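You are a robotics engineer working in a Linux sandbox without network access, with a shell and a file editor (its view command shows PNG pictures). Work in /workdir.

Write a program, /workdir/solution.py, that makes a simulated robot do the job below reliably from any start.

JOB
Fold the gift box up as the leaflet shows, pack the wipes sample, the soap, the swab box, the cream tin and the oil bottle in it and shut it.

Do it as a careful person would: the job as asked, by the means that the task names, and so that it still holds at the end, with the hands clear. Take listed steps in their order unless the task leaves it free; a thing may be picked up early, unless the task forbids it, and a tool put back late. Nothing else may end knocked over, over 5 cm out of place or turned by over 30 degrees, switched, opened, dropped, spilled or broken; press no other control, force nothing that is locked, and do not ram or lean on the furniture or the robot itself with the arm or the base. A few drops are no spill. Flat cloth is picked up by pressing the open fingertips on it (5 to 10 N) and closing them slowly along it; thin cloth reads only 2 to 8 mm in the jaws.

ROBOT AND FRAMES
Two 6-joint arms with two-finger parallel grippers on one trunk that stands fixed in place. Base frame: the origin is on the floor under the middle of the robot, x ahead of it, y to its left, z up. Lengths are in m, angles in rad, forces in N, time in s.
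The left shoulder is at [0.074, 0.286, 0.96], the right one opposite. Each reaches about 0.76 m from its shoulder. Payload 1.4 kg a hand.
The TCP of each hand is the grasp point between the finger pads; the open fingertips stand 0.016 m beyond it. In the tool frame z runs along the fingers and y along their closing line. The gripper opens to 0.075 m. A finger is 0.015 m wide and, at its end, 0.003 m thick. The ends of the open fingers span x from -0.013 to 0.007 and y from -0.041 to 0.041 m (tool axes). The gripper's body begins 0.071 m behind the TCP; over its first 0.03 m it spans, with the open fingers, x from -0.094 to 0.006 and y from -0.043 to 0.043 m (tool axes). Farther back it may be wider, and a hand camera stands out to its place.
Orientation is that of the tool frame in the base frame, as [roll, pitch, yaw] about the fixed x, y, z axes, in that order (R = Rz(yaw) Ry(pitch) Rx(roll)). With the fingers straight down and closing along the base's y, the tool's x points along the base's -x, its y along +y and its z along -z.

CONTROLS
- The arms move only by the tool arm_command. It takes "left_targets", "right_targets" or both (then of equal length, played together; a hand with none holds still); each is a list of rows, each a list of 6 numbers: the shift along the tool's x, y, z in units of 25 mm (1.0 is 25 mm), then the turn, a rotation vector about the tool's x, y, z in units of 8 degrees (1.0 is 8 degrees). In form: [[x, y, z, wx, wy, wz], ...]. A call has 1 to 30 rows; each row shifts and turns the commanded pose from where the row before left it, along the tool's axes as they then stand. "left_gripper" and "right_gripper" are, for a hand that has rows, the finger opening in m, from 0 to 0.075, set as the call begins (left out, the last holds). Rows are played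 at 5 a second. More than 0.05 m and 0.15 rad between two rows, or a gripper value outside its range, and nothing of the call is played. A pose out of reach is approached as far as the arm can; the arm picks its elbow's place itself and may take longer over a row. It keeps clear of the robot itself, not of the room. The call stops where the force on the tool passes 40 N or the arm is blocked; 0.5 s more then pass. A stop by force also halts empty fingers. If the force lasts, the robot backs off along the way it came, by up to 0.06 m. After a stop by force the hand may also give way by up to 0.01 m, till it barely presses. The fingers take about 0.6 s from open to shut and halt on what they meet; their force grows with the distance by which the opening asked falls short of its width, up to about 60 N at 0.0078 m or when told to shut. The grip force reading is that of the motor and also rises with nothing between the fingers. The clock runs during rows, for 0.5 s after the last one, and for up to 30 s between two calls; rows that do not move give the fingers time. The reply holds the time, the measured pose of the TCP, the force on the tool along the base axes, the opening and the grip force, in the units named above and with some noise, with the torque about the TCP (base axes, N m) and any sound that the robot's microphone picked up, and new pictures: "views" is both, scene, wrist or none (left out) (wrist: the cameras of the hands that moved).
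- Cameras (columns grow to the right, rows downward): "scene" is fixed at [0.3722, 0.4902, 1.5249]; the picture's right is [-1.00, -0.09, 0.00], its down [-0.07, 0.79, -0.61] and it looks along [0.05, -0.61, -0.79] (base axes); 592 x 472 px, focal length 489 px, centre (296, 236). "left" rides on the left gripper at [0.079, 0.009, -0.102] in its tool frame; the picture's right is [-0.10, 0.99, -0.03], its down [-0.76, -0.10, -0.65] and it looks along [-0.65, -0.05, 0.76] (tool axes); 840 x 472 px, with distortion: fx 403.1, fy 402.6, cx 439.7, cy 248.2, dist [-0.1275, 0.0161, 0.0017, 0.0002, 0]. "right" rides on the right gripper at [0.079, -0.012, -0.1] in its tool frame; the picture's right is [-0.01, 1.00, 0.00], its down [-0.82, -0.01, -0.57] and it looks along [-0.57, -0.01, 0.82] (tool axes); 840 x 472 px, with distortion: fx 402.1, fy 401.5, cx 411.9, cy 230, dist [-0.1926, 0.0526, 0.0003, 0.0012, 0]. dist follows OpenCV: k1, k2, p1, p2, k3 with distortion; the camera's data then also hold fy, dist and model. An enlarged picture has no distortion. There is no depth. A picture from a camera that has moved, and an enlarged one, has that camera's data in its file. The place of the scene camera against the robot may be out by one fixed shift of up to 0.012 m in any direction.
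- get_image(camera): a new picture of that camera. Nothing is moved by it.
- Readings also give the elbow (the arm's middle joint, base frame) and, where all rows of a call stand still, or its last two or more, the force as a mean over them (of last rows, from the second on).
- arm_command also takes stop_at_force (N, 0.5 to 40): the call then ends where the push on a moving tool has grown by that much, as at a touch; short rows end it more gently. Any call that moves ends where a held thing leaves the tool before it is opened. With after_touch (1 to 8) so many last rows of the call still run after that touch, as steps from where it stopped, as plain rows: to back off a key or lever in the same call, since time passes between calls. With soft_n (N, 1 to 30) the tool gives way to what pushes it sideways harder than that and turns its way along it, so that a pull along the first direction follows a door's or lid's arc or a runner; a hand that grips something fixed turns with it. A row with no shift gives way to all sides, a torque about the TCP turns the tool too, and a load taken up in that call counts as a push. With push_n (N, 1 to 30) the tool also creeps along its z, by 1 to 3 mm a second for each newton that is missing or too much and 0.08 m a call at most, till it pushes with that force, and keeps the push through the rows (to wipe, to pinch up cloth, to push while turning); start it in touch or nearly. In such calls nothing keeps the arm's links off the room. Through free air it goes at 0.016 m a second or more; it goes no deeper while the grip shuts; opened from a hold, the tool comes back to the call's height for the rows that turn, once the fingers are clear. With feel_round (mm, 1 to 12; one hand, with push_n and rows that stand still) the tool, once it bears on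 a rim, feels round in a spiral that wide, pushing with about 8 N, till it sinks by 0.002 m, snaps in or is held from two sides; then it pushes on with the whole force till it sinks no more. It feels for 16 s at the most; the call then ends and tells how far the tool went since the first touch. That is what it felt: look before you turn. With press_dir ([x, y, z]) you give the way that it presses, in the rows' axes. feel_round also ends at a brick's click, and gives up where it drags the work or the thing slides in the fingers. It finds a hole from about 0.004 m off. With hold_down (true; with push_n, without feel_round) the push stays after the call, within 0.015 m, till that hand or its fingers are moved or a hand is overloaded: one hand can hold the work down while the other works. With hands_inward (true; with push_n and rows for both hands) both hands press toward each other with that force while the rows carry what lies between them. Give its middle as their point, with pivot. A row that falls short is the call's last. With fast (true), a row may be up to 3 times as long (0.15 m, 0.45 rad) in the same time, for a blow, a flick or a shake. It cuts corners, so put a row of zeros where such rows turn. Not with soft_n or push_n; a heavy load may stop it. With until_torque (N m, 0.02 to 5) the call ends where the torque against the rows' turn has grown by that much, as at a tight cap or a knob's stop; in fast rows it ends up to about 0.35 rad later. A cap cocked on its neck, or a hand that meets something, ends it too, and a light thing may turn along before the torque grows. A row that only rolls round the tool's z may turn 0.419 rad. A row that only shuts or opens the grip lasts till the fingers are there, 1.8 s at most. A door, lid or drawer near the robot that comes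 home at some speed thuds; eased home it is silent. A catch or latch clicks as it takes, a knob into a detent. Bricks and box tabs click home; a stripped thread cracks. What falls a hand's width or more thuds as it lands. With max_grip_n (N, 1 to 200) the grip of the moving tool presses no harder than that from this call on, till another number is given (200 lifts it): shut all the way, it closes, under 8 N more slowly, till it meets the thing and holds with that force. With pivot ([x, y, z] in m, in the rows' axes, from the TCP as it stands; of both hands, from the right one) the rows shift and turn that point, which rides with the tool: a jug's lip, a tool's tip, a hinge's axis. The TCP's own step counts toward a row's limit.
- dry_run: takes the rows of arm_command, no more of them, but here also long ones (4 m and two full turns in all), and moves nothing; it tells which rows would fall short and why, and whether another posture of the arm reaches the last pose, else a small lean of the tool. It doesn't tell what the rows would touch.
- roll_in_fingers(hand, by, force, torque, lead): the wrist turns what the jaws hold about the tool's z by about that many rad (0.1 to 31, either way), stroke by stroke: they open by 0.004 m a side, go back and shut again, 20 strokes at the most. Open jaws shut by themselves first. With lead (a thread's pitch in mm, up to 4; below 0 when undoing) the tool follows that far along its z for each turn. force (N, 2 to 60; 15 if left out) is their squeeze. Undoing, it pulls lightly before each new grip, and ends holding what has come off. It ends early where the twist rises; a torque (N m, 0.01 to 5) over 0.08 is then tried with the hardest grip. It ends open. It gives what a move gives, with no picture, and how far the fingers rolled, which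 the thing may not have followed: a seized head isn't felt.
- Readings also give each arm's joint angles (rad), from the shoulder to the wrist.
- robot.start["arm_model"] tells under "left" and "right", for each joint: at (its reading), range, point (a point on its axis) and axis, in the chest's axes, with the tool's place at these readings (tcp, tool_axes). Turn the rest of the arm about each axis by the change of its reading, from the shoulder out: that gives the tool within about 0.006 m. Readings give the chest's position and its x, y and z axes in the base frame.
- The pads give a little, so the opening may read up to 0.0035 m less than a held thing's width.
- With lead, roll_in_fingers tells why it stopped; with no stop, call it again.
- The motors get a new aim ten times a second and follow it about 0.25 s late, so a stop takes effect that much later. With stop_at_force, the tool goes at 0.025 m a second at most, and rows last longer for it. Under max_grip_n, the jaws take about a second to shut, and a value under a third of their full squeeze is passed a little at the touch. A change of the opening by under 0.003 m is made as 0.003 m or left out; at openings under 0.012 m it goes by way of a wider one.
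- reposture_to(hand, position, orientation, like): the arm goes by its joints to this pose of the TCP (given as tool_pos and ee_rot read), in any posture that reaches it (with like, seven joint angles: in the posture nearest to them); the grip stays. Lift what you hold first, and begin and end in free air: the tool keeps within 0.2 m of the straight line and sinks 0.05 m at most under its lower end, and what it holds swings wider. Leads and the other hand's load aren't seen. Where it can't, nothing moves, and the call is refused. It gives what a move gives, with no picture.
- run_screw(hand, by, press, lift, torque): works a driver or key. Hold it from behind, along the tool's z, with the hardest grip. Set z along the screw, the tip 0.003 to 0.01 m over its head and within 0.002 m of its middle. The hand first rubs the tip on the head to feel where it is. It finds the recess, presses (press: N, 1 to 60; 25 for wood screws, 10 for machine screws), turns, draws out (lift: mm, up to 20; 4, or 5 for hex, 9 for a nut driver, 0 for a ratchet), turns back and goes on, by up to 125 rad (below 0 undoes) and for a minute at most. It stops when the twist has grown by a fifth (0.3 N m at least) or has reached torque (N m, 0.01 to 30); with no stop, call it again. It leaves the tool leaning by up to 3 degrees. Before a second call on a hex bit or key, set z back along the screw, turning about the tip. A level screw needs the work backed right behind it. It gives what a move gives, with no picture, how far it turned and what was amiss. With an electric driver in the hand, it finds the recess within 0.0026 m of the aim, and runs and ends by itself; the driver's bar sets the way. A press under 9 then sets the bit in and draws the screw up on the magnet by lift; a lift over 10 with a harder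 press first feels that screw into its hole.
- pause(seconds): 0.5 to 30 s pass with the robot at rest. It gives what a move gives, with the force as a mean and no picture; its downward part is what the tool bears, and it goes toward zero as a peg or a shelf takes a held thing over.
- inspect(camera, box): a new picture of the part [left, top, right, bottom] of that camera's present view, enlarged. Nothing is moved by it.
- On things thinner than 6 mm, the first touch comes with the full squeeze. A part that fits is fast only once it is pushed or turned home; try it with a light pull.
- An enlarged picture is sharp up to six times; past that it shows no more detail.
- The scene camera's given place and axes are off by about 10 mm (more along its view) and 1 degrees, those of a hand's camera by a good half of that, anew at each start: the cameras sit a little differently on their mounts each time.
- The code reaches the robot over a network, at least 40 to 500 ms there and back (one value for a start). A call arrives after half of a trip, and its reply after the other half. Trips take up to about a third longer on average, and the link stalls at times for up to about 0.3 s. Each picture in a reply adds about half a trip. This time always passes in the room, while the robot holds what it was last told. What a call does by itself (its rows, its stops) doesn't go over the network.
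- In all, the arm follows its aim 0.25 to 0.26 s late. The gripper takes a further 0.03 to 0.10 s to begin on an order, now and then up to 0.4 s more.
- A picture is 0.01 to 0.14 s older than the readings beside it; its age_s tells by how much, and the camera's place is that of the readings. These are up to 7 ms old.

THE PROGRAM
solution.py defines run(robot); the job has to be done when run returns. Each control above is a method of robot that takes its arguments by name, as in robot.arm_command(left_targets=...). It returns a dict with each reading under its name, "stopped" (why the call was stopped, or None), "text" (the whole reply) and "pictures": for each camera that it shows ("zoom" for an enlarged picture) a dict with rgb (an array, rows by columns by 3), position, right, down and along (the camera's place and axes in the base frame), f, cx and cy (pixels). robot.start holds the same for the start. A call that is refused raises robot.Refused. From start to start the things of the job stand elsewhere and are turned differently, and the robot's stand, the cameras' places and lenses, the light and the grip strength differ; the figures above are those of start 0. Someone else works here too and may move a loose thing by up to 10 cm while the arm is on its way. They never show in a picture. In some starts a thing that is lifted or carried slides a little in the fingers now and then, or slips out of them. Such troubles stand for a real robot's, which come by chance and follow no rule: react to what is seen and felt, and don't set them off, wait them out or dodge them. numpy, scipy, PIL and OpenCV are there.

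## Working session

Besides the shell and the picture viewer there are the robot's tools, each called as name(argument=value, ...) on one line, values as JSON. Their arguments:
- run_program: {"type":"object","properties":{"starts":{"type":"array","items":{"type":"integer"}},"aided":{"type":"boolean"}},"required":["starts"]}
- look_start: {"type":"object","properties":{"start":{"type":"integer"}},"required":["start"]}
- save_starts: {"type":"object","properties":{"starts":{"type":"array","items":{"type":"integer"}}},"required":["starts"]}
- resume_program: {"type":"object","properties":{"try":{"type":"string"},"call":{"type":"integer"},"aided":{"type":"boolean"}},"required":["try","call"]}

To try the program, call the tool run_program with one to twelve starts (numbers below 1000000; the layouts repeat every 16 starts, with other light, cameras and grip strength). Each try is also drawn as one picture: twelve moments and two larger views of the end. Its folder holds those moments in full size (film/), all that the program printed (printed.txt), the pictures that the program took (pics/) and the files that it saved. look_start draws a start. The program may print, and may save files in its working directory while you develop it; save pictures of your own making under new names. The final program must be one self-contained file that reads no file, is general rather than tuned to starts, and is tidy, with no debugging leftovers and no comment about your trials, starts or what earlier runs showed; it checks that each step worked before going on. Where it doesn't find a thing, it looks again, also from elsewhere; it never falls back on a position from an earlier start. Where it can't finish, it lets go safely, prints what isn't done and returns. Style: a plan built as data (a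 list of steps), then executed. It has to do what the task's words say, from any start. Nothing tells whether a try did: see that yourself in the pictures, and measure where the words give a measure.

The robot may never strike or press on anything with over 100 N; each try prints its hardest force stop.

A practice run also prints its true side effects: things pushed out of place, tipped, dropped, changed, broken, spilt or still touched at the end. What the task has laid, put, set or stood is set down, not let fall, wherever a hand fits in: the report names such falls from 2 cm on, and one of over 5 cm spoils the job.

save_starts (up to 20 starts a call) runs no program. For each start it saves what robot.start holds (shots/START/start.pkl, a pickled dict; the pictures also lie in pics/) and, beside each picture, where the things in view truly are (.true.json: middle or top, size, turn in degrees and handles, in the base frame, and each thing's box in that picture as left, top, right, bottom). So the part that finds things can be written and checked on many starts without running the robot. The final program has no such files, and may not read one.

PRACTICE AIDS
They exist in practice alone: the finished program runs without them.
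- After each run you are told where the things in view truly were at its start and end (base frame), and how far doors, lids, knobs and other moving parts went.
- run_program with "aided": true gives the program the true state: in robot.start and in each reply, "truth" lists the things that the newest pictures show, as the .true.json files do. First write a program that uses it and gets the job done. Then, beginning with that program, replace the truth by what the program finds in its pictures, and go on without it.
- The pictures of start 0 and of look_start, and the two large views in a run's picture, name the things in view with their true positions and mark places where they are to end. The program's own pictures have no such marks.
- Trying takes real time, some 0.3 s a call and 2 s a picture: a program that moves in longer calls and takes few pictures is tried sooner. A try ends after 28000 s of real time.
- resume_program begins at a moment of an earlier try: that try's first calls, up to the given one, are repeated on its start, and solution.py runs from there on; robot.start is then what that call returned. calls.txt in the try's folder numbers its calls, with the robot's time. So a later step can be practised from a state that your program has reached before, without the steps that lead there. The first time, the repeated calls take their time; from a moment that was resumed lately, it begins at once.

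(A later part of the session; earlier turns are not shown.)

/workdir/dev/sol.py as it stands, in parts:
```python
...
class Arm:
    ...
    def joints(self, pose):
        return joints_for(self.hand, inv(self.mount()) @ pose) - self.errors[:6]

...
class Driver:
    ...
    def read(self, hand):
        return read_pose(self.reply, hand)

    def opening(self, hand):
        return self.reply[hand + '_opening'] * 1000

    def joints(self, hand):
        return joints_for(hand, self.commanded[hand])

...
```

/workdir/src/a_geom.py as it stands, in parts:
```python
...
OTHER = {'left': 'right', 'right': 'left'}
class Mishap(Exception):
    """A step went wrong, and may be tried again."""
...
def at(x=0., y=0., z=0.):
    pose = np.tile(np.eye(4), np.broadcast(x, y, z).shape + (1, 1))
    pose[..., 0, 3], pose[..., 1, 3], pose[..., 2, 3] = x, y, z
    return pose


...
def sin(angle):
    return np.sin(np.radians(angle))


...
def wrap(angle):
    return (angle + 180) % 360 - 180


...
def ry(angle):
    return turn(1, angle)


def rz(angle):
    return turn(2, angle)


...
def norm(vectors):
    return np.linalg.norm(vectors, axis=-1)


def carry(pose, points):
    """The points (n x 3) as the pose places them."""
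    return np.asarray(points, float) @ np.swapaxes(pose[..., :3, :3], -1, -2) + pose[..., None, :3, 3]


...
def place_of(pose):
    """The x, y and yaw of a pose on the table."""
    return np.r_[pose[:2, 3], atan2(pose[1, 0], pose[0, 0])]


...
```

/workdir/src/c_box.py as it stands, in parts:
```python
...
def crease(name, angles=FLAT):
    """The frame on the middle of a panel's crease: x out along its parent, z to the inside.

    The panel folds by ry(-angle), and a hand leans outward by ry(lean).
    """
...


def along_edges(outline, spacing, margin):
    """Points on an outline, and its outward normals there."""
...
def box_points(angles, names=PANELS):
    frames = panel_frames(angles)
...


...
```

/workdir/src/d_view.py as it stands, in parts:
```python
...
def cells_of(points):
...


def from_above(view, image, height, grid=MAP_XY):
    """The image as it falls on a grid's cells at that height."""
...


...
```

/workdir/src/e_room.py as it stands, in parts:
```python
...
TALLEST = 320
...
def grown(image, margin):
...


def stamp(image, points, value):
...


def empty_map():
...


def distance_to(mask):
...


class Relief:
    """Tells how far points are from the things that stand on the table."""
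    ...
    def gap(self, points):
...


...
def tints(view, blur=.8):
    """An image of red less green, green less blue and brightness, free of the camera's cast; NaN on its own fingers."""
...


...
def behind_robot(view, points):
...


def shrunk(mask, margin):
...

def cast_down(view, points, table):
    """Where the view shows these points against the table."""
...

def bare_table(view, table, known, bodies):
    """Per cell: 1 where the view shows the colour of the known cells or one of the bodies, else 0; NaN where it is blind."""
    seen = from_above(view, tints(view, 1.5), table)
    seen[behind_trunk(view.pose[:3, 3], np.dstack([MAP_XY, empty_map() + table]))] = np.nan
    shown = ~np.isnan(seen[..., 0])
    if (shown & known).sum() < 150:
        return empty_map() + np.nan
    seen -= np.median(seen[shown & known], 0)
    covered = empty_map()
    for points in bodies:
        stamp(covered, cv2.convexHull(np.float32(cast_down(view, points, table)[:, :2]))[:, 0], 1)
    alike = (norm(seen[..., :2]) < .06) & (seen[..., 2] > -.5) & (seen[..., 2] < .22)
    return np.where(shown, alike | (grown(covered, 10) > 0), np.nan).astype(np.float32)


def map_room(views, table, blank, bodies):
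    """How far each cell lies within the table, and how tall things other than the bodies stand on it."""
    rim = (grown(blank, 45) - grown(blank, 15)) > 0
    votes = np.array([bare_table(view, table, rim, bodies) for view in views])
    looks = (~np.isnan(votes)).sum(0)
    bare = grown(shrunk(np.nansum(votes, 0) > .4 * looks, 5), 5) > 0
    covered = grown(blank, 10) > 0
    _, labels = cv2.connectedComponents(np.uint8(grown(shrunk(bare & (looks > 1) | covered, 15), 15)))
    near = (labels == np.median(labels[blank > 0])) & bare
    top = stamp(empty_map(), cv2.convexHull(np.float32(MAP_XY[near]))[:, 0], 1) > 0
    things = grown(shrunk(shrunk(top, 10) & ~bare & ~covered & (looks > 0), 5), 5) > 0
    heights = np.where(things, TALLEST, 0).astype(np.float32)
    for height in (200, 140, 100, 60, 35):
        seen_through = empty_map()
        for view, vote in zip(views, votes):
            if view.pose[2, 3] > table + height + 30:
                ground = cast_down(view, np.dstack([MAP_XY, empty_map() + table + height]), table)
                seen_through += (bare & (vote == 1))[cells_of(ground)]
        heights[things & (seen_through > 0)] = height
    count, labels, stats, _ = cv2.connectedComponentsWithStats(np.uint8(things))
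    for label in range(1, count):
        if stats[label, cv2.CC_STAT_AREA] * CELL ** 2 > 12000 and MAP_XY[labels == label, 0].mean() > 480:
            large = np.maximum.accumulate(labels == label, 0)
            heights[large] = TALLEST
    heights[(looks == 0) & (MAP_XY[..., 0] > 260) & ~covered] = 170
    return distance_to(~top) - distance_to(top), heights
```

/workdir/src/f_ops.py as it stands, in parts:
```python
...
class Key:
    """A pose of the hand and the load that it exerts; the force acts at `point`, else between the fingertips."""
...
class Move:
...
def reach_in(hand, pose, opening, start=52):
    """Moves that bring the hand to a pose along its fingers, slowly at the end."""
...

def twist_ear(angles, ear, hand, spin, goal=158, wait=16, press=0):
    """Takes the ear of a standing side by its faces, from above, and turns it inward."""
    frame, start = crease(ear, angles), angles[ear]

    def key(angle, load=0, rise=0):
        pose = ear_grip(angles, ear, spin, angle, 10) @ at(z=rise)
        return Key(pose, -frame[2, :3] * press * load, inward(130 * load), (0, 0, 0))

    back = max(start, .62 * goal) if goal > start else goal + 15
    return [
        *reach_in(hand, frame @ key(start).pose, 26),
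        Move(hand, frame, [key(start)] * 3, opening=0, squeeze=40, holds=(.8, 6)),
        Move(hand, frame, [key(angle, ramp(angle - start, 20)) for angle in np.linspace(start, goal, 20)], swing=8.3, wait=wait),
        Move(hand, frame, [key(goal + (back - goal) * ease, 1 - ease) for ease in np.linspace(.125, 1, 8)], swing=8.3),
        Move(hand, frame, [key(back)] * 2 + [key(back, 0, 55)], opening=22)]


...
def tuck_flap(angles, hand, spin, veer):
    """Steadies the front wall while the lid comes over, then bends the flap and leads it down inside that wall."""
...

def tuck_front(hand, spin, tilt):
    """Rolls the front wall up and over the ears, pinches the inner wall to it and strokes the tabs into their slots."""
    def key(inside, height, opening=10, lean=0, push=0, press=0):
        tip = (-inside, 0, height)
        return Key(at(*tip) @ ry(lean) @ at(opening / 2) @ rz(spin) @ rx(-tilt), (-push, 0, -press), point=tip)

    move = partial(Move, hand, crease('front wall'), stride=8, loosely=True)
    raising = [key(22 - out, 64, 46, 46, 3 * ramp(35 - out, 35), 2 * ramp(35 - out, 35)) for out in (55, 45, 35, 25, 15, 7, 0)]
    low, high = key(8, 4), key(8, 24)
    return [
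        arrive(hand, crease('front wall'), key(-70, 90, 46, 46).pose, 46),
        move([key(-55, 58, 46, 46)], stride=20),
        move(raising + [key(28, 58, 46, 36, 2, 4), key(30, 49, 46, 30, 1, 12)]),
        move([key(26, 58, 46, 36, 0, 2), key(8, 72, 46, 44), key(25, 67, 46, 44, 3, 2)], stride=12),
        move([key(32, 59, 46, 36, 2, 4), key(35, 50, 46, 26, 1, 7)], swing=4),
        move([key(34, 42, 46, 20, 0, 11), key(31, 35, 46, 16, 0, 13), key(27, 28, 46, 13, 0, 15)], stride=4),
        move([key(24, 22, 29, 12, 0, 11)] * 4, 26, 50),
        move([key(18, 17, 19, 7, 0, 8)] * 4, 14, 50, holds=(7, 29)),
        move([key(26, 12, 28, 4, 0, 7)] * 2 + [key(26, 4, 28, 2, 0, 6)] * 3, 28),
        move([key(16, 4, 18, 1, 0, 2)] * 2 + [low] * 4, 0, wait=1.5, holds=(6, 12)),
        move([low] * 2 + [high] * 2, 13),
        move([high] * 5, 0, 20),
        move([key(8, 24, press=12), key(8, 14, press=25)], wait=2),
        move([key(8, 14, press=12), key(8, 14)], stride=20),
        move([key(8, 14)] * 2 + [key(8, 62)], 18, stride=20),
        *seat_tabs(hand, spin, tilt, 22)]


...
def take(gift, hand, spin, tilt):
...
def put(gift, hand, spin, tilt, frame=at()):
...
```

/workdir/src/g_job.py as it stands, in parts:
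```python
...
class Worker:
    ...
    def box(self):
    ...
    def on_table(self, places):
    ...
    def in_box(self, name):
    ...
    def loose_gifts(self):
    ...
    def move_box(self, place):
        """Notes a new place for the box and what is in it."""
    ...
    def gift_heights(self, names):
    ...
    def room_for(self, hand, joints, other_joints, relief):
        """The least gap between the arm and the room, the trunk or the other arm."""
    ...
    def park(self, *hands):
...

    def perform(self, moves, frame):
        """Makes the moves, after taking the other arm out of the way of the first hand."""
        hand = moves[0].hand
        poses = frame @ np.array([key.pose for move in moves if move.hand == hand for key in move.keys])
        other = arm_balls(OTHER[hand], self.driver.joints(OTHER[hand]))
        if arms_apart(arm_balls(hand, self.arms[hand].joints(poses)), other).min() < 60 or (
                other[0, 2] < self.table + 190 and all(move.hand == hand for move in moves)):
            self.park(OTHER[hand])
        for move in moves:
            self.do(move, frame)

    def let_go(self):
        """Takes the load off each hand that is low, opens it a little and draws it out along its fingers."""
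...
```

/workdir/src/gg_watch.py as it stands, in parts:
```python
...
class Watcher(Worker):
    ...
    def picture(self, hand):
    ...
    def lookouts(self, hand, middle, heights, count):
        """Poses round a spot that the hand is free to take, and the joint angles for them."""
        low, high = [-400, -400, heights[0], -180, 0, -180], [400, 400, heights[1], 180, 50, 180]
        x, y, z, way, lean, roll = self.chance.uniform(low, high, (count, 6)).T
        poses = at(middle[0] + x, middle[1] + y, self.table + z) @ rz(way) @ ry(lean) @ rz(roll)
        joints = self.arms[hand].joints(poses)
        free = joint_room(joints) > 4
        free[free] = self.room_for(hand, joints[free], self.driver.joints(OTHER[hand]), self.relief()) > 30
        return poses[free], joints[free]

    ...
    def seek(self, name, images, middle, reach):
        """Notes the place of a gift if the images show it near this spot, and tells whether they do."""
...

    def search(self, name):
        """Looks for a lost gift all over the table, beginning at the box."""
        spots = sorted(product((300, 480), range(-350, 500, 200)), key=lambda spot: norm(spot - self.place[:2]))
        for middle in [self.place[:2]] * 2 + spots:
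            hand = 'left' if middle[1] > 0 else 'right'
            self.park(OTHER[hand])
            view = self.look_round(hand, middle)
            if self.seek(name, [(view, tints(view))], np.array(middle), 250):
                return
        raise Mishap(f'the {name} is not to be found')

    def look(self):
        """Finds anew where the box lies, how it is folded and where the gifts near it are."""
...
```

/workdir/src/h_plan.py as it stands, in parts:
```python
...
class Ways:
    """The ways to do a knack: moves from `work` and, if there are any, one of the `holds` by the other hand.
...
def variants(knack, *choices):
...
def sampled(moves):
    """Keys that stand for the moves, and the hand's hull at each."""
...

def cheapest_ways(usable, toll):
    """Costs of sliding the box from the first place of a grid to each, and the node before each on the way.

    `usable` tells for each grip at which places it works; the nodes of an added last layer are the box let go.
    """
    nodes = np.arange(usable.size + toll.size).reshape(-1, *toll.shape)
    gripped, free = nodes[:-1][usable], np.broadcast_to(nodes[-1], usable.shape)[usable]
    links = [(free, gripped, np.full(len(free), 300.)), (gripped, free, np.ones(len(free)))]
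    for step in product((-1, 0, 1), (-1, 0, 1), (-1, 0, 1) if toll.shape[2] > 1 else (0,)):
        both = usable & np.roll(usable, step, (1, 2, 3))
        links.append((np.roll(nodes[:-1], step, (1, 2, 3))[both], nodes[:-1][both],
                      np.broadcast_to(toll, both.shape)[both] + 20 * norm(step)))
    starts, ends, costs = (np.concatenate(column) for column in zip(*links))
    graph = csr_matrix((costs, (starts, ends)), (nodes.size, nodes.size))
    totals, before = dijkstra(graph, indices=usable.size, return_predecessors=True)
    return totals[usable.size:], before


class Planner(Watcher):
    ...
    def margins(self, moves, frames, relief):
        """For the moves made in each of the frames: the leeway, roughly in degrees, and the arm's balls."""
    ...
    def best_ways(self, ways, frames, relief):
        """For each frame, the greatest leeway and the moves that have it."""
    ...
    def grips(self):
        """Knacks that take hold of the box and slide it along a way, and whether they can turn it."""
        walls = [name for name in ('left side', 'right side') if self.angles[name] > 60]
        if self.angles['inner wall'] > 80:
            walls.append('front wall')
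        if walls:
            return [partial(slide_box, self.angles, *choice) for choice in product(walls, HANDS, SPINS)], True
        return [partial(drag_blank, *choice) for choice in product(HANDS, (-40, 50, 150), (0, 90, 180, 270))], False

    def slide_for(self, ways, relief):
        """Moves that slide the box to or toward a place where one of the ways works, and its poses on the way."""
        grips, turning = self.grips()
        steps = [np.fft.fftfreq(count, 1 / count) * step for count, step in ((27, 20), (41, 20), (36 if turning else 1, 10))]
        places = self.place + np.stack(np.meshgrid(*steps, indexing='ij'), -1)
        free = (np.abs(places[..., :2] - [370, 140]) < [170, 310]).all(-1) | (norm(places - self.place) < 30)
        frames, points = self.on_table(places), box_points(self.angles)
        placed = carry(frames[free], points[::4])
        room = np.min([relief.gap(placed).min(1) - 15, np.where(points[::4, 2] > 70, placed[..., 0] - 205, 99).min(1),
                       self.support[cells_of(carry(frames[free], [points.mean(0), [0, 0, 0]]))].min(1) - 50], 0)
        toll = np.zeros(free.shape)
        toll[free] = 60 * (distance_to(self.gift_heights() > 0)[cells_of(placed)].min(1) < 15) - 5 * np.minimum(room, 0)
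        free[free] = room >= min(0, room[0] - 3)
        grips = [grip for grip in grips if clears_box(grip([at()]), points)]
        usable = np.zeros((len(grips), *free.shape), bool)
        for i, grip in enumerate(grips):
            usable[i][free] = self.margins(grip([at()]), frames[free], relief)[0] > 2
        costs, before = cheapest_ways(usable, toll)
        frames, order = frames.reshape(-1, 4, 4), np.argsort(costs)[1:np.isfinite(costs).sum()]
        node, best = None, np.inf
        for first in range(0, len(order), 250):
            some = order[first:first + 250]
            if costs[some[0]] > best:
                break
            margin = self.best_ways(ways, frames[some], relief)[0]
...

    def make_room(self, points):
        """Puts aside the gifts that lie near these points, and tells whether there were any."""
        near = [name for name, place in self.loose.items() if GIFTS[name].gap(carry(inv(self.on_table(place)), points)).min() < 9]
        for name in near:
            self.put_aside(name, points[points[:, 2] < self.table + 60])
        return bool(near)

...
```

View /tmp/map.png

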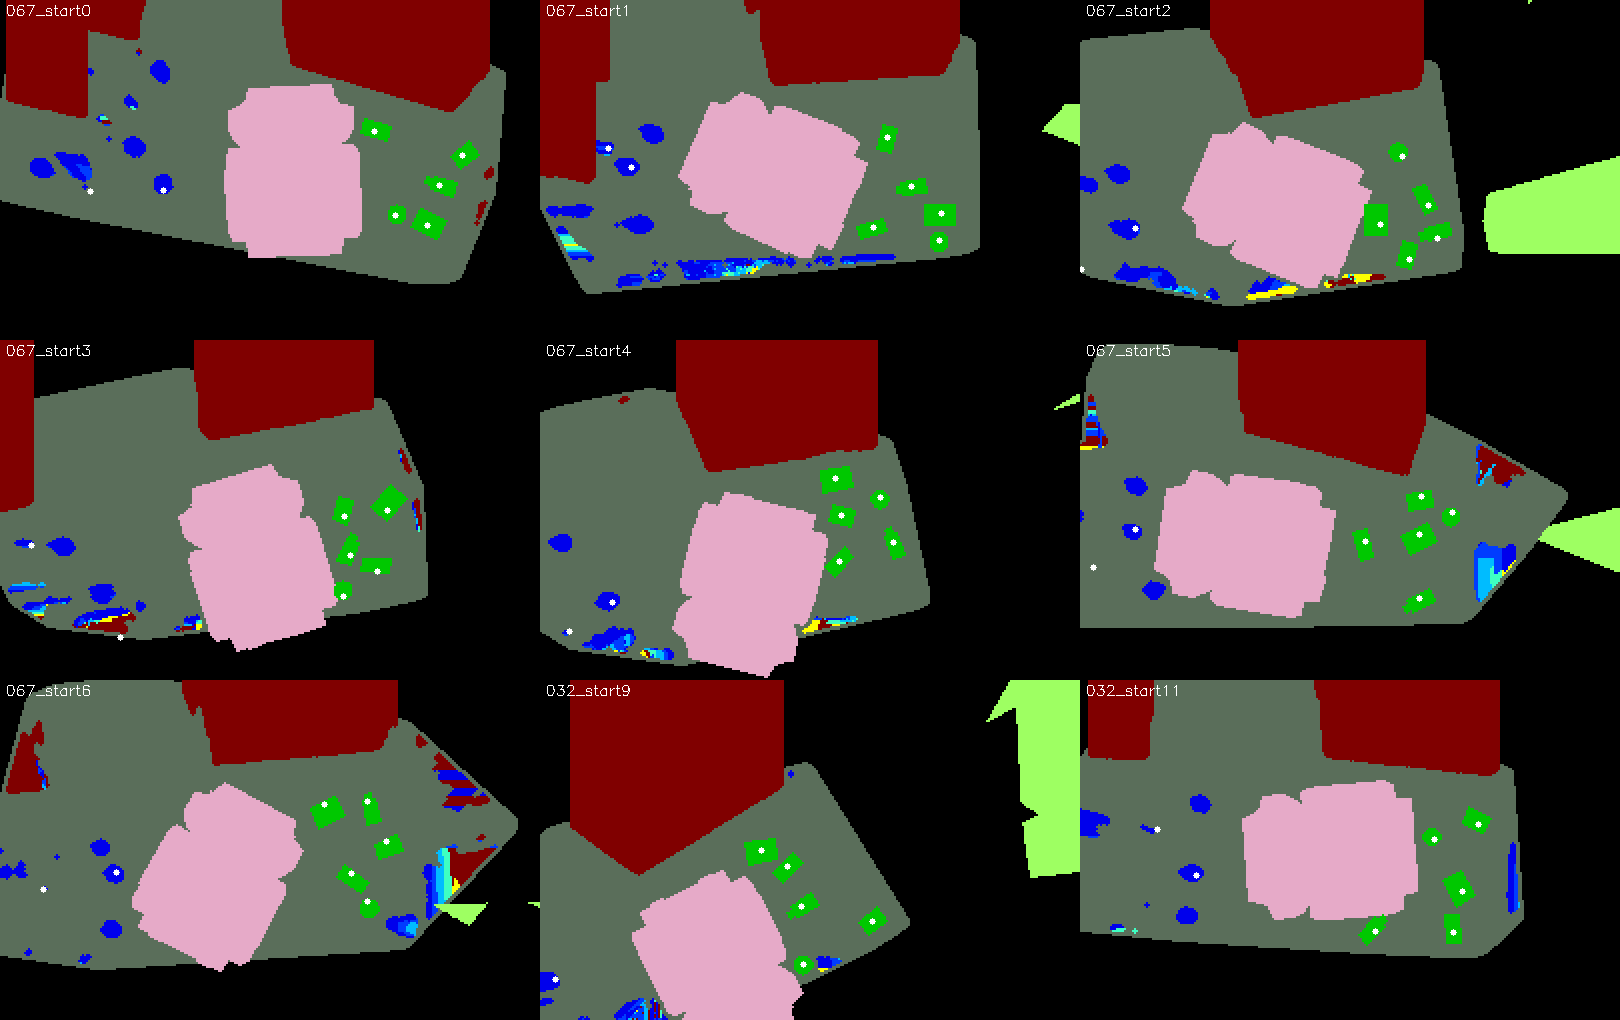

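```bash
cd /workdir && python - <<'E'
s=open('src/e_room.py').read()
a=s.index('def bare_table'); b=s.index('    heights = np.where(things')
s=s[:a]+'''BLIND, BARE, DARK, TAKEN = range(4)


def table_votes(view, table, known, bodies):
    """What the view shows on each cell; it is BARE with the colour of the known cells, or behind one of the bodies."""
    seen = from_above(view, tints(view, 1.5), table)
    shown = ~np.isnan(seen[..., 0])
    shown[shown] = ~behind_robot(view, np.c_[MAP_XY[shown], np.full(shown.sum(), table)])
    if (shown & known).sum() < 150:
        return empty_map() + BLIND
    seen -= np.median(seen[shown & known], 0)
    covered = empty_map()
    for points in bodies:
        stamp(covered, cv2.convexHull(np.float32(cast_down(view, points, table)[:, :2]))[:, 0], 1)
    alike = (norm(seen[..., :2]) < .06) & (seen[..., 2] < .22)
    return np.select([~shown, grown(covered, 10) > 0, seen[..., 2] < -.45, alike], [BLIND, BARE, DARK, BARE], TAKEN)


def table_top(bare, seen, middle):
    """The cells behind the table's front edge and within its right end."""
    gains, best = np.where(bare, 1, -1.5) * seen * (norm(MAP_XY - middle) < 800), (-np.inf, None)
    for yaw in range(-45, 46):
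        depth, run = np.moveaxis(np.clip((MAP_XY - middle) @ rz(yaw)[:2, :2] // CELL + 200, 0, 399).astype(int), -1, 0)
        sums = np.bincount((400 * depth + run).ravel(), gains.ravel(), 400 ** 2).reshape(400, 400)[230::-1, 270::-1].cumsum(0).cumsum(1)
        if sums.max() > best[0]:
            front, end = np.subtract([230, 270], np.unravel_index(sums.argmax(), sums.shape))
            best = sums.max(), (depth >= front) & (run >= end)
    return best[1]


def map_room(views, table, blank, bodies):
    """How far each cell lies within the table, and how tall things other than the bodies stand on it."""
    votes = np.array([table_votes(view, table, grown(blank, 45) > grown(blank, 15), bodies) for view in views])
    looks, covered = (votes != BLIND).sum(0), grown(blank, 10) > 0
    bare = grown(shrunk((votes == BARE).sum(0) > .4 * looks, 5), 5) > 0
    top = table_top(bare, (looks > 0) & ~covered, MAP_XY[covered].mean(0))
    in_shade = ((votes == DARK).sum(0) > .3 * looks) & (MAP_XY[..., 0] < 280)
    things = grown(shrunk(shrunk(top, 20) & ~bare & ~covered & ~in_shade & (looks > 0), 5), 5) > 0
'''+s[b:]
s=s.replace("(bare & (vote == 1))","(bare & (vote == BARE))").replace("(looks == 0) & (MAP_XY[..., 0] > 260) & ~covered","(looks == 0) & (MAP_XY[..., 0] > 260) & top & ~covered")
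open('src/e_room.py','w').write(s)
E
dev/build; python dev/showmap.py 067_start{0,1,2,3,4,5,6} 032_start9 032_start11 >/dev/null; python -c "
import cv2; i=cv2.imread('/tmp/map.png'); cv2.imwrite('/tmp/map.png',cv2.resize(i,None,fx=.7,fy=.7,interpolation=cv2.INTER_AREA))"
```

```text
(no output)
```

View /tmp/map.png

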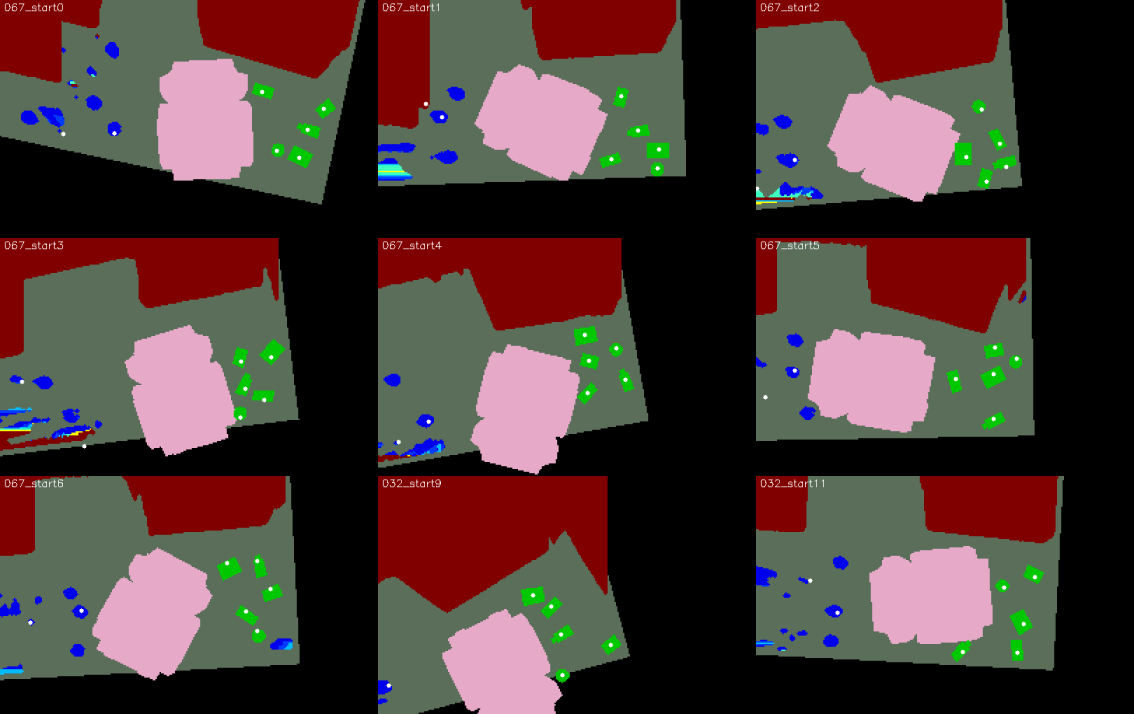

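```bash
cd /workdir && python - <<'E'
s=open('src/e_room.py').read()
s=s.replace('''def table_top(bare, seen, middle):
    """The cells behind the table's front edge and within its right end."""
    gains, best = np.where(bare, 1, -1.5) * seen * (norm(MAP_XY - middle) < 800), (-np.inf, None)
''','''def table_top(gains, middle):
    """The cells behind the table's front edge and within its right end, so drawn that they hold the most gain."""
    best = -np.inf, None
''')
a=s.index('    top = table_top(bare'); b=s.index('    for height in (200')
s=s[:a]+'''    in_shade = ((votes == DARK).sum(0) > .3 * looks) & (MAP_XY[..., 0] < 280)
    top = table_top(np.select([covered | (looks == 0), bare, in_shade], [0, 1, -.4], -1.5), MAP_XY[covered].mean(0))
    support = distance_to(~top) - distance_to(top)
    things = grown(shrunk((support > 20) & ~bare & ~covered & ~in_shade & (looks > 0), 5), 5) > 0
    heights = things * np.minimum(support + 10, TALLEST)
'''+s[b:]
s=s.replace("heights[things & (seen_through > 0)] = height","heights[(heights > height) & (seen_through > 0)] = height").replace("return distance_to(~top) - distance_to(top), heights","return support, heights")
open('src/e_room.py','w').write(s)

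s=open('src/h_plan.py').read()
s=s.replace("self.gift_heights() > 0","self.gift_heights(self.loose_gifts()) > 0")
a=s.index('    def make_room')
s=s[:a]+'''    def grasps(self, name):
        """The hand, spin and tilt of each way to take a gift, the best first."""
        if name not in self.gifts:
            self.search(name)
        gift, relief, frame = GIFTS[name], self.relief(but=name), self.on_table(self.gifts[name])
        grasps = product(HANDS, range(0, 360, 30 if gift.round else 180), (0, -12, 12, -24, 24, 36))
        rated = [(self.margins(take(gift, *grasp), frame[None], relief)[0][0], grasp) for grasp in grasps]
        if max(rated)[0] <= 0:
            raise Mishap(f'the {name} cannot be got at')
        return [grasp for margin, grasp in sorted(rated, key=lambda way: abs(way[1][2]) / 4 - min(way[0], 8)) if margin > 0]

    def carry_gift(self, name, grasp, moves, frame, place):
        """Takes a gift after a last look at it, and sets it down at its new place by these moves."""
        gift, hand, former = GIFTS[name], grasp[0], self.gifts[name]
        self.perform(take(gift, *grasp)[:1], self.on_table(former))
        self.confirm(name, hand)
        source, turned = self.gifts[name], wrap(2 * (self.gifts[name][2] - former[2])) / 2 * (not gift.round)
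        if norm(source[:2] - former[:2]) > 15 or abs(turned) > 20:
            raise Mishap(f'the {name} has been moved')
        source[2] = former[2] + turned
        try:
            self.perform(take(gift, *grasp)[1:], self.on_table(source))
            self.perform(moves, frame)
        except Mishap:
            if abs(self.driver.opening(hand) - gift.size[1] + 3) < 7:
                self.perform(put(gift, *grasp), self.on_table(source))
            raise
        self.gifts[name] = place
        self.confirm(name, hand)

    def put_aside(self, name, keep_off):
        gift, relief = GIFTS[name], self.relief(but=name)
        places = self.chance.uniform([200, -600, -180], [620, 600, 180], (6000, 3))
        swept = empty_map()
        swept[cells_of(keep_off)] = 1
        places = places[(self.support[cells_of(places)] > 50) & (distance_to(swept > 0)[cells_of(places)] > 65)]
        frames = self.on_table(places)
        clear = relief.gap(carry(frames, np.r_[along_edges(gift.outline, 20, 1)[0], [[0, 0, 0]]])).min(1)
        merit = norm(places[:, :2] - [370, 120]) - .5 * norm(places[:, :2] - self.gifts[name][:2]) + 4 * np.minimum(clear, 30)
        for grasp in self.grasps(name):
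            good = (self.margins(put(gift, *grasp), frames, relief)[0] > 5) & (clear > 12)
            if good.any():
                place = places[good][merit[good].argmax()]
                return self.carry_gift(name, grasp, put(gift, *grasp), self.on_table(place), place)
        raise Mishap(f'the {name} is in the way and cannot be put aside')

    def prepare(self, make_ways):
        """The moves of a way that works, once all has been shifted for it."""
        for _ in range(15):
            ways, relief = make_ways(self.angles), Relief(self.table, self.fixed)
            (margin,), (moves,) = self.best_ways(ways, self.box[None], relief)
            moves, way = (moves, self.box[None]) if margin > 0 else self.slide_for(ways, relief)
            swept = np.r_[carry(self.box, sampled(moves)[1].reshape(-1, 3)), carry(way, box_points(self.angles)).reshape(-1, 3)]
            near = [name for name in self.loose_gifts() if GIFTS[name].gap(carry(inv(self.on_table(self.gifts[name])), swept)).min() < 9]
            for name in near:
                self.put_aside(name, swept[swept[:, 2] < self.table + 60])
            if margin > 0 and not near:
                return moves
            if margin <= 0:
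                self.work_on_box(moves)
                self.move_box(place_of(way[-1]))
            self.look()
        raise Mishap('the box does not come to a good place')

    def work_on_box(self, moves, leaves=()):
        """Makes the moves, unless a look on arrival shows that the box has been moved."""
        self.make_way(moves, self.box)
        self.do(moves[0], self.box)
        self.confirm_box(moves[0].hand)
        try:
            for move in moves[1:]:
                self.do(move, self.box)
        finally:
            self.expected = dict(leaves)

    def pack(self, name):
        x, y, yaw = GIFTS[name].slot
        slot = at(x, y, 2 * HALF_BOARD) @ rz(yaw)
        pairs = []

        def ways(_):
            firsts = {(hand, tilt): spin for hand, spin, tilt in reversed(self.grasps(name))}
            pairs[:] = [((hand, spin, tilt), put(GIFTS[name], hand, turned, tilt, slot)) for (hand, tilt), spin in firsts.items() for turned in SPINS]
            return Ways([moves for _, moves in pairs if clears_walls(moves)])

        moves = self.prepare(ways)
        self.carry_gift(name, next(grasp for grasp, its in pairs if its is moves), moves, self.box, place_of(self.box @ slot))
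'''
s=s.replace('''def cheapest_ways''','''def clears_walls(moves):
    """Whether the fingers stay within the walls of the box."""
    points = sampled(moves)[1].reshape(-1, 3)
    return (np.abs(points[points[:, 2] < 54, :2]) < [116, 55]).all()


def cheapest_ways''')
open('src/h_plan.py','w').write(s)

s=open('src/g_job.py').read()
s=s.replace('''    def perform(self, moves, frame):
        """Makes the moves, after taking the other arm out of the way of the first hand."""''','''    def make_way(self, moves, frame):
        """Takes the other arm out of the way of the hand that moves first."""''').replace('''            self.park(OTHER[hand])
        for move in moves:''','''            self.park(OTHER[hand])

    def perform(self, moves, frame):
        self.make_way(moves, frame)
        for move in moves:''')
open('src/g_job.py','w').write(s)

s=open('src/gg_watch.py').read()
s=s.replace('''    def search(self''','''    def confirm(self, name, hand):
        """Checks by the camera of the hand above a gift that it lies there."""
        view = self.picture(hand)
        if not self.seek(name, [(view, tints(view))], self.gifts[name], 130):
            del self.gifts[name]
            raise Mishap(f'the {name} is not where it should be')

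    def search(self''')
open('src/gg_watch.py','w').write(s)

open('src/i_steps.py','w').write('''# ---------------------------------------------------------------- the plan

@dataclass
class Fold:
    """A step that folds. It `leaves` panels at about these angles, and has worked once they have those it `needs`."""
    part: str
    what: str
    ways: callable
    leaves: dict
    needs: dict

    def done(self, job):
        return all(job.angles[name] >= angle for name, angle in self.needs.items())

    def do(self, job):
        job.work_on_box(job.prepare(self.ways), self.leaves)


@dataclass
class Pack:
    part: str
    what: str = 'pack it'

    def done(self, job):
        return job.in_box(self.part)

    def do(self, job):
        job.pack(self.part)


TILTS, WIDE_TILTS, VEERS, ALL_SPINS = (-15, 0, 15), (-30, -15, 0, 15, 30), (-30, 0, 30), (0, 90, 180, 270)


def ways(knack, *choices, **terms):
    """Gives, for the panels' angles, the ways to do a knack with each mix of the choices."""
    return lambda angles: Ways(variants(partial(knack, angles), *choices), **terms)


def floor_holds(y, heading, lean):
    stances = variants(leaning, (heading - 40, heading, heading + 40), [lean], ALL_SPINS)
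    return variants(hold_down, HANDS, [(0, y, 2 * HALF_BOARD)], stances)


def side_steps(side):
    wall, ears = side + ' side', (side + ' front ear', side + ' back ear')

    def levers(angles):
        return ways(lever_side, [max(ears, key=angles.get)], HANDS, SPINS, [64], moved=wall)(angles)

    return [
        Fold(wall, 'bend an ear up', ways(nip_ear, ears, HANDS, SPINS, moved=wall), dict.fromkeys(ears, 10), {ears: 9}),
        Fold(wall, 'lever it up by that ear', levers, {wall: 30}, {wall: 18}),
        Fold(wall, 'stand it up', ways(partial(clamp_over, goal=112, moment=220, press=3, wait=8),
                                       [wall], HANDS, SPINS, (15, 35), WIDE_TILTS, moved=wall), {wall: 62}, {wall: 52})]


def crease_step(wall):
    return Fold(wall + "'s crease", 'press it home', ways(partial(clamp_over, goal=133, moment=220, press=3, wait=22),
                                                          [wall], HANDS, SPINS, (0, 15, 35), WIDE_TILTS, moved=wall), {wall: 80}, {wall: 73})


def ear_step(ear):
    return Fold(ear, 'turn it in', ways(twist_ear, [ear], HANDS, SPINS, moved=ear), {ear: 93}, {ear: 82})


def front_steps():
    wall, top, inner, ears = 'front wall', 'wall top', 'inner wall', ('left front ear', 'right front ear')
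    holds = floor_holds(24, 90, 38)
    locked = dict.fromkeys((wall, top, inner, 'left side', 'right side', *ears), 89)
    return [
        Fold(wall, 'start its fold', ways(tip_box, ears, HANDS, SPINS, [48], rests=(wall, top, inner)), {wall: 24}, {wall: 14}),
        Fold(wall, 'push it up', ways(partial(push_up, goal=86, reach=78, moment=250, wait=8),
                                      [wall], HANDS, ALL_SPINS, VEERS, holds=holds, moved=wall), {wall: 44}, {wall: 34}),
        Fold(wall, 'bend its top over', ways(partial(clamp_over, goal=132, moment=370, press=13, wait=5, depth=-3, squeeze=36),
                                             [top], HANDS, SPINS, [30], TILTS, moved=wall), {wall: 38, top: 55}, {top: 40}),
        Fold(wall, 'tuck the inner wall in', ways(tuck_front, HANDS, SPINS, TILTS, holds=holds, moved=wall),
             locked, {wall: 82, top: 70, inner: 75})]


def wing_steps(wing):
    return [
        Fold(wing, 'start its fold', ways(partial(clamp_over, goal=108, moment=220, press=1, wait=3),
                                          [wing], HANDS, SPINS, [40], WIDE_TILTS, moved='back wall'), {wing: 58}, {wing: 40}),
        Fold(wing, 'crease it', ways(partial(sweep_over, goal=165, wait=18),
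                                     [wing], HANDS, SPINS, TILTS, moved='back wall', rests=('lid',)), {wing: 98}, {wing: 88})]


def closings(angles):
    stances = (0, 0), (0, 30), (180, 0), (180, -30), (90, -30), (90, 0), (90, 30)
    holds = [tuck_flap(angles, hand, *stance) for hand in HANDS for stance in stances]
    return ways(shut_lid, HANDS, SPINS, TILTS, holds=holds, moved='back wall', turns='whhwhhbbb')(angles)


def make_plan(far, near):
    """The steps in the leaflet's order. Those for one part follow each other, and each makes the earlier ones needless."""
    back, back_ears = 'back wall', ('left back ear', 'right back ear')
    return [
        *side_steps(far), *side_steps(near),
        *(crease_step(side + ' side') for side in (near, far)),
        *(ear_step(f'{side} {end} ear') for side in (far, near) for end in ('back', 'front')),
        *front_steps(),
        Fold(back, 'start its fold', ways(tip_box, back_ears, HANDS, SPINS, [45], rests=('lid',)), {back: 18}, {back: 12}),
        Fold('flap', 'fold it in', ways(partial(clamp_over, goal=128, moment=340, press=3.5, wait=5),
                                        ['flap'], HANDS, SPINS, [35], TILTS, moved=back), {'flap': 63}, {'flap': 52}),
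        *wing_steps(near + ' wing'), *wing_steps(far + ' wing'),
        Fold(back, 'push it up', ways(partial(push_up, goal=98, reach=135, moment=330, wait=15),
                                      [back], HANDS, ALL_SPINS, VEERS, holds=floor_holds(-10, -90, 30), moved=back), {back: 47}, {back: 36}),
        *map(Pack, GIFTS),
        Fold('lid', 'shut it with the wings and the flap inside', closings, {back: 88, 'lid': 93, 'flap': 86}, {back: 82, 'lid': 84})]


def pending(job, steps):
    """The step of one part that is next, or None once the last has worked."""
    return next(iter(steps[max((i + 1 for i, step in enumerate(steps) if step.done(job)), default=0):]), None)


def execute(job, plan):
    """Works through the plan, looking after each step whether it has worked; gives the parts that are left undone."""
    parts = [(part, list(steps)) for part, steps in groupby(plan, lambda step: step.part)]
    for i, (part, steps) in enumerate(parts):
        for _ in range(4 + 2 * len(steps)):
            step = pending(job, steps)
            if step:
                print(f'{part}: {step.what}')
                job.attempt(step)
        if pending(job, steps):
            return [part for part, _ in parts[i:]]
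    return []
''')
s=open('src/i_steps.py').read()
s=s.replace("return all(job.angles[name] >= angle for name, angle in self.needs.items())","return all(max(map(job.angles.get, np.atleast_1d(names))) >= angle for names, angle in self.needs.items())")
open('src/i_steps.py','w').write(s)
s=open('src/h_plan.py').read()
s+='''
    def attempt(self, step):
        try:
            step.do(self)
        except Mishap as mishap:
            print(f'  trouble: {mishap}')
            self.let_go()
        self.look()
'''
s=s.replace("if self.angles[name] > 60]","if self.angles[name] > 52]")
open('src/h_plan.py','w').write(s)
s=open('src/f_ops.py').read()
s=s.replace("def tuck_front(hand, spin, tilt):","def tuck_front(angles, hand, spin, tilt):").replace("goal=158, wait=16, press=0","goal=158, wait=16, press=3")
open('src/f_ops.py','w').write(s)
E
dev/build; grep -n "def slide_box" -A9 src/f_ops.py; grep -h "slide\|^ck" runs/04[2-6]*/out.txt | head -20 | cut -c1-150
```

```text
329:def slide_box(angles, wall, hand, spin, way):
330-    """Takes a standing wall from above and slides the box through the poses of the way."""
331-    grip = crease(wall) @ ry(-max(angles[wall], 88)) @ at(20, 0, 3.4 * (wall == 'front wall')) @ ry(90) @ rz(spin)
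332-    return [
333-        *reach_in(hand, grip, 30),
334-        Move(hand, grip, [Key(at())] * 3, opening=0, squeeze=25, holds=(.8, 14)),
335-        Move(hand, at(), [Key(pose @ grip) for pose in [*way, way[-1]]], stride=16, swing=4),
336-        Move(hand, way[-1] @ grip, [Key(at())] * 2 + [Key(at(z=55))], opening=30)]
337-
338-
slide left [358.6 173.6  -2.5] -> [398.6 173.6] -3 2s
ck 155 ready t 424.8
ck 163 box [389 164 733] -5 ls=80 lbe=94 rs=81 rfe=92 rbe=93 t 457.2
ck 164 ready t 457.2
ck 173 box [382 176 733] 1 ls=80 lfe=91 lbe=93 rs=81 rfe=92 rbe=93 t 494.9
slide left [386.6 176.9   1.3] -> [406.6 176.9] 1 1s
ck 180 ready t 508.0
ck 189 box [388 200 733] 13 fw=24 ls=80 lfe=78 lbe=93 rs=81 rfe=91 rbe=94 t 530.5
slide left [392.3 200.9  13.2] -> [372.3 140.9] 13 1s
ck 197 ready t 552.4
ck 214 box [371 144 733] 12 fw=57 wt=52 ls=80 lfe=91 lbe=93 rs=81 rfe=92 rbe=93 t 589.1
ck 215 ready t 589.1
ck 231 box [368 171 733] 12 fw=57 wt=57 ls=80 lfe=91 lbe=93 rs=81 rfe=92 rbe=93 t 611.9
ck 232 ready t 611.9
ck 252 box [368 183 733] 13 fw=51 wt=53 ls=80 lfe=91 lbe=93 rs=81 rfe=92 rbe=93 t 645.2
ck 165 ready t 457.2
ck 173 box [383 176 733] 0 ls=79 lfe=64 lbe=93 rs=81 rfe=92 rbe=93 t 484.6
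slide left [387.6 176.9   0.2] -> [347.6 176.9] 0 1s
ck 180 ready t 499.4
ck 188 box [346 179 733] -1 ls=79 lfe=64 lbe=93 rs=81 rfe=69 rbe=93 t 519.5
```

```bash
cd /workdir && df -h . | tail -1; free -g | head -2; du -sh runs; ls runs/067_start0/pics | head -6; du -sh runs/067_start0/*; head -5 runs/067_start0/calls.txt | cut -c1-150; grep -n "get_image" runs/067_start0/calls.txt | head -3
```

```text
/dev/vda        252G  4.8G   77G   6% /
               total        used        free      shared  buff/cache   available
Mem:               3           0           3           0           0           3
2.5G	runs
000_left.json
000_left.png
000_right.json
000_right.png
000_scene.json
000_scene.png
4.0K	runs/067_start0/calls.txt
35M	runs/067_start0/ck63.pkl
2.4M	runs/067_start0/film
1.3M	runs/067_start0/film.png
36M	runs/067_start0/log.pkl
4.0K	runs/067_start0/out.txt
15M	runs/067_start0/pics
0	runs/067_start0/printed.txt
4.0K	runs/067_start0/solution.py
1 4.9 s arm_command
2 5.0 s get_image
3 7.9 s arm_command
4 12.5 s arm_command
5 12.5 s get_image
2:2 5.0 s get_image
5:5 12.5 s get_image
7:7 15.5 s get_image
```

```bash
cd /workdir && ls runs/067_start0/pics | grep png | sed -n 4,9p | tr '\n' ' '; ls runs/066_start11/pics | grep png | head -8 | tr '\n' ' '; python - <<'E'
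s=open('src/f_ops.py').read()
s=s.replace('''    grip = crease(wall) @ ry(-max(angles[wall], 88)) @ at(20, 0, 3.4 * (wall == 'front wall')) @ ry(90) @ rz(spin)
    return [
        *reach_in(hand, grip, 30),''','''    bent = min(angles[wall] + 12, 90)
    grip = crease(wall) @ ry(-bent) @ at(27, 0, 3.4 * (wall == 'front wall')) @ ry(90) @ rz(spin)
    astride = at(*crease(wall)[:2, 0] * 40 * sin(bent - angles[wall])) @ grip
    return [
        *reach_in(hand, astride, 30),''').replace("Move(hand, way[-1] @ grip, [Key(at())] * 2","Move(hand, way[-1] @ astride, [Key(at())] * 2")
open('src/f_ops.py','w').write(s)

s=open('src/a_geom.py').read()
s+='''

def in_batches(function, stack):
    """The function's values for a tall stack, worked out in little memory."""
    return np.concatenate([function(stack[first:first + 500]) for first in range(0, len(stack), 500)] + [[]])
'''
open('src/a_geom.py','w').write(s)
s=open('src/gg_watch.py').read()
s=s.replace("free[free] = self.room_for(hand, joints[free], self.driver.joints(OTHER[hand]), self.relief()) > 30","room = partial(self.room_for, hand, other_joints=self.driver.joints(OTHER[hand]), relief=self.relief())\n        free[free] = in_batches(room, joints[free]) > 30")
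open('src/gg_watch.py','w').write(s)
s=open('src/h_plan.py').read()
a=s.index("        placed = carry(frames[free], points[::4])"); b=s.index("        free[free] = room >=")
s=s[:a]+'''        few, to_gifts = points[::4], distance_to(self.gift_heights(self.loose_gifts()) > 0)

        def room_at(some):
            placed, footing = carry(some, few), self.support[cells_of(carry(some, [points.mean(0), [0, 0, 0]]))]
            return np.min([relief.gap(placed).min(1) - 15, np.where(few[:, 2] > 70, placed[..., 0] - 205, 99).min(1), footing.min(1) - 50], 0)

        room, toll = in_batches(room_at, frames[free]), np.zeros(free.shape)
        toll[free] = 60 * in_batches(lambda some: to_gifts[cells_of(carry(some, few))].min(1) < 15, frames[free]) - 5 * np.minimum(room, 0)
'''+s[b:]
s=s.replace("usable[i][free] = self.margins(grip([at()]), frames[free], relief)[0] > 2","usable[i][free] = in_batches(lambda some: self.margins(grip([at()]), some, relief)[0], frames[free]) > 2")
open('src/h_plan.py','w').write(s)
E
dev/build
```

```text
002_scene.png 006_left.png 008_left.png 011_left.png 013_left.png 017_left.png 572_zoom.png 573_zoom.png 574_zoom.png 575_zoom.png 583_zoom.png 586_zoom.png 588_zoom.png 590_zoom.png 
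```

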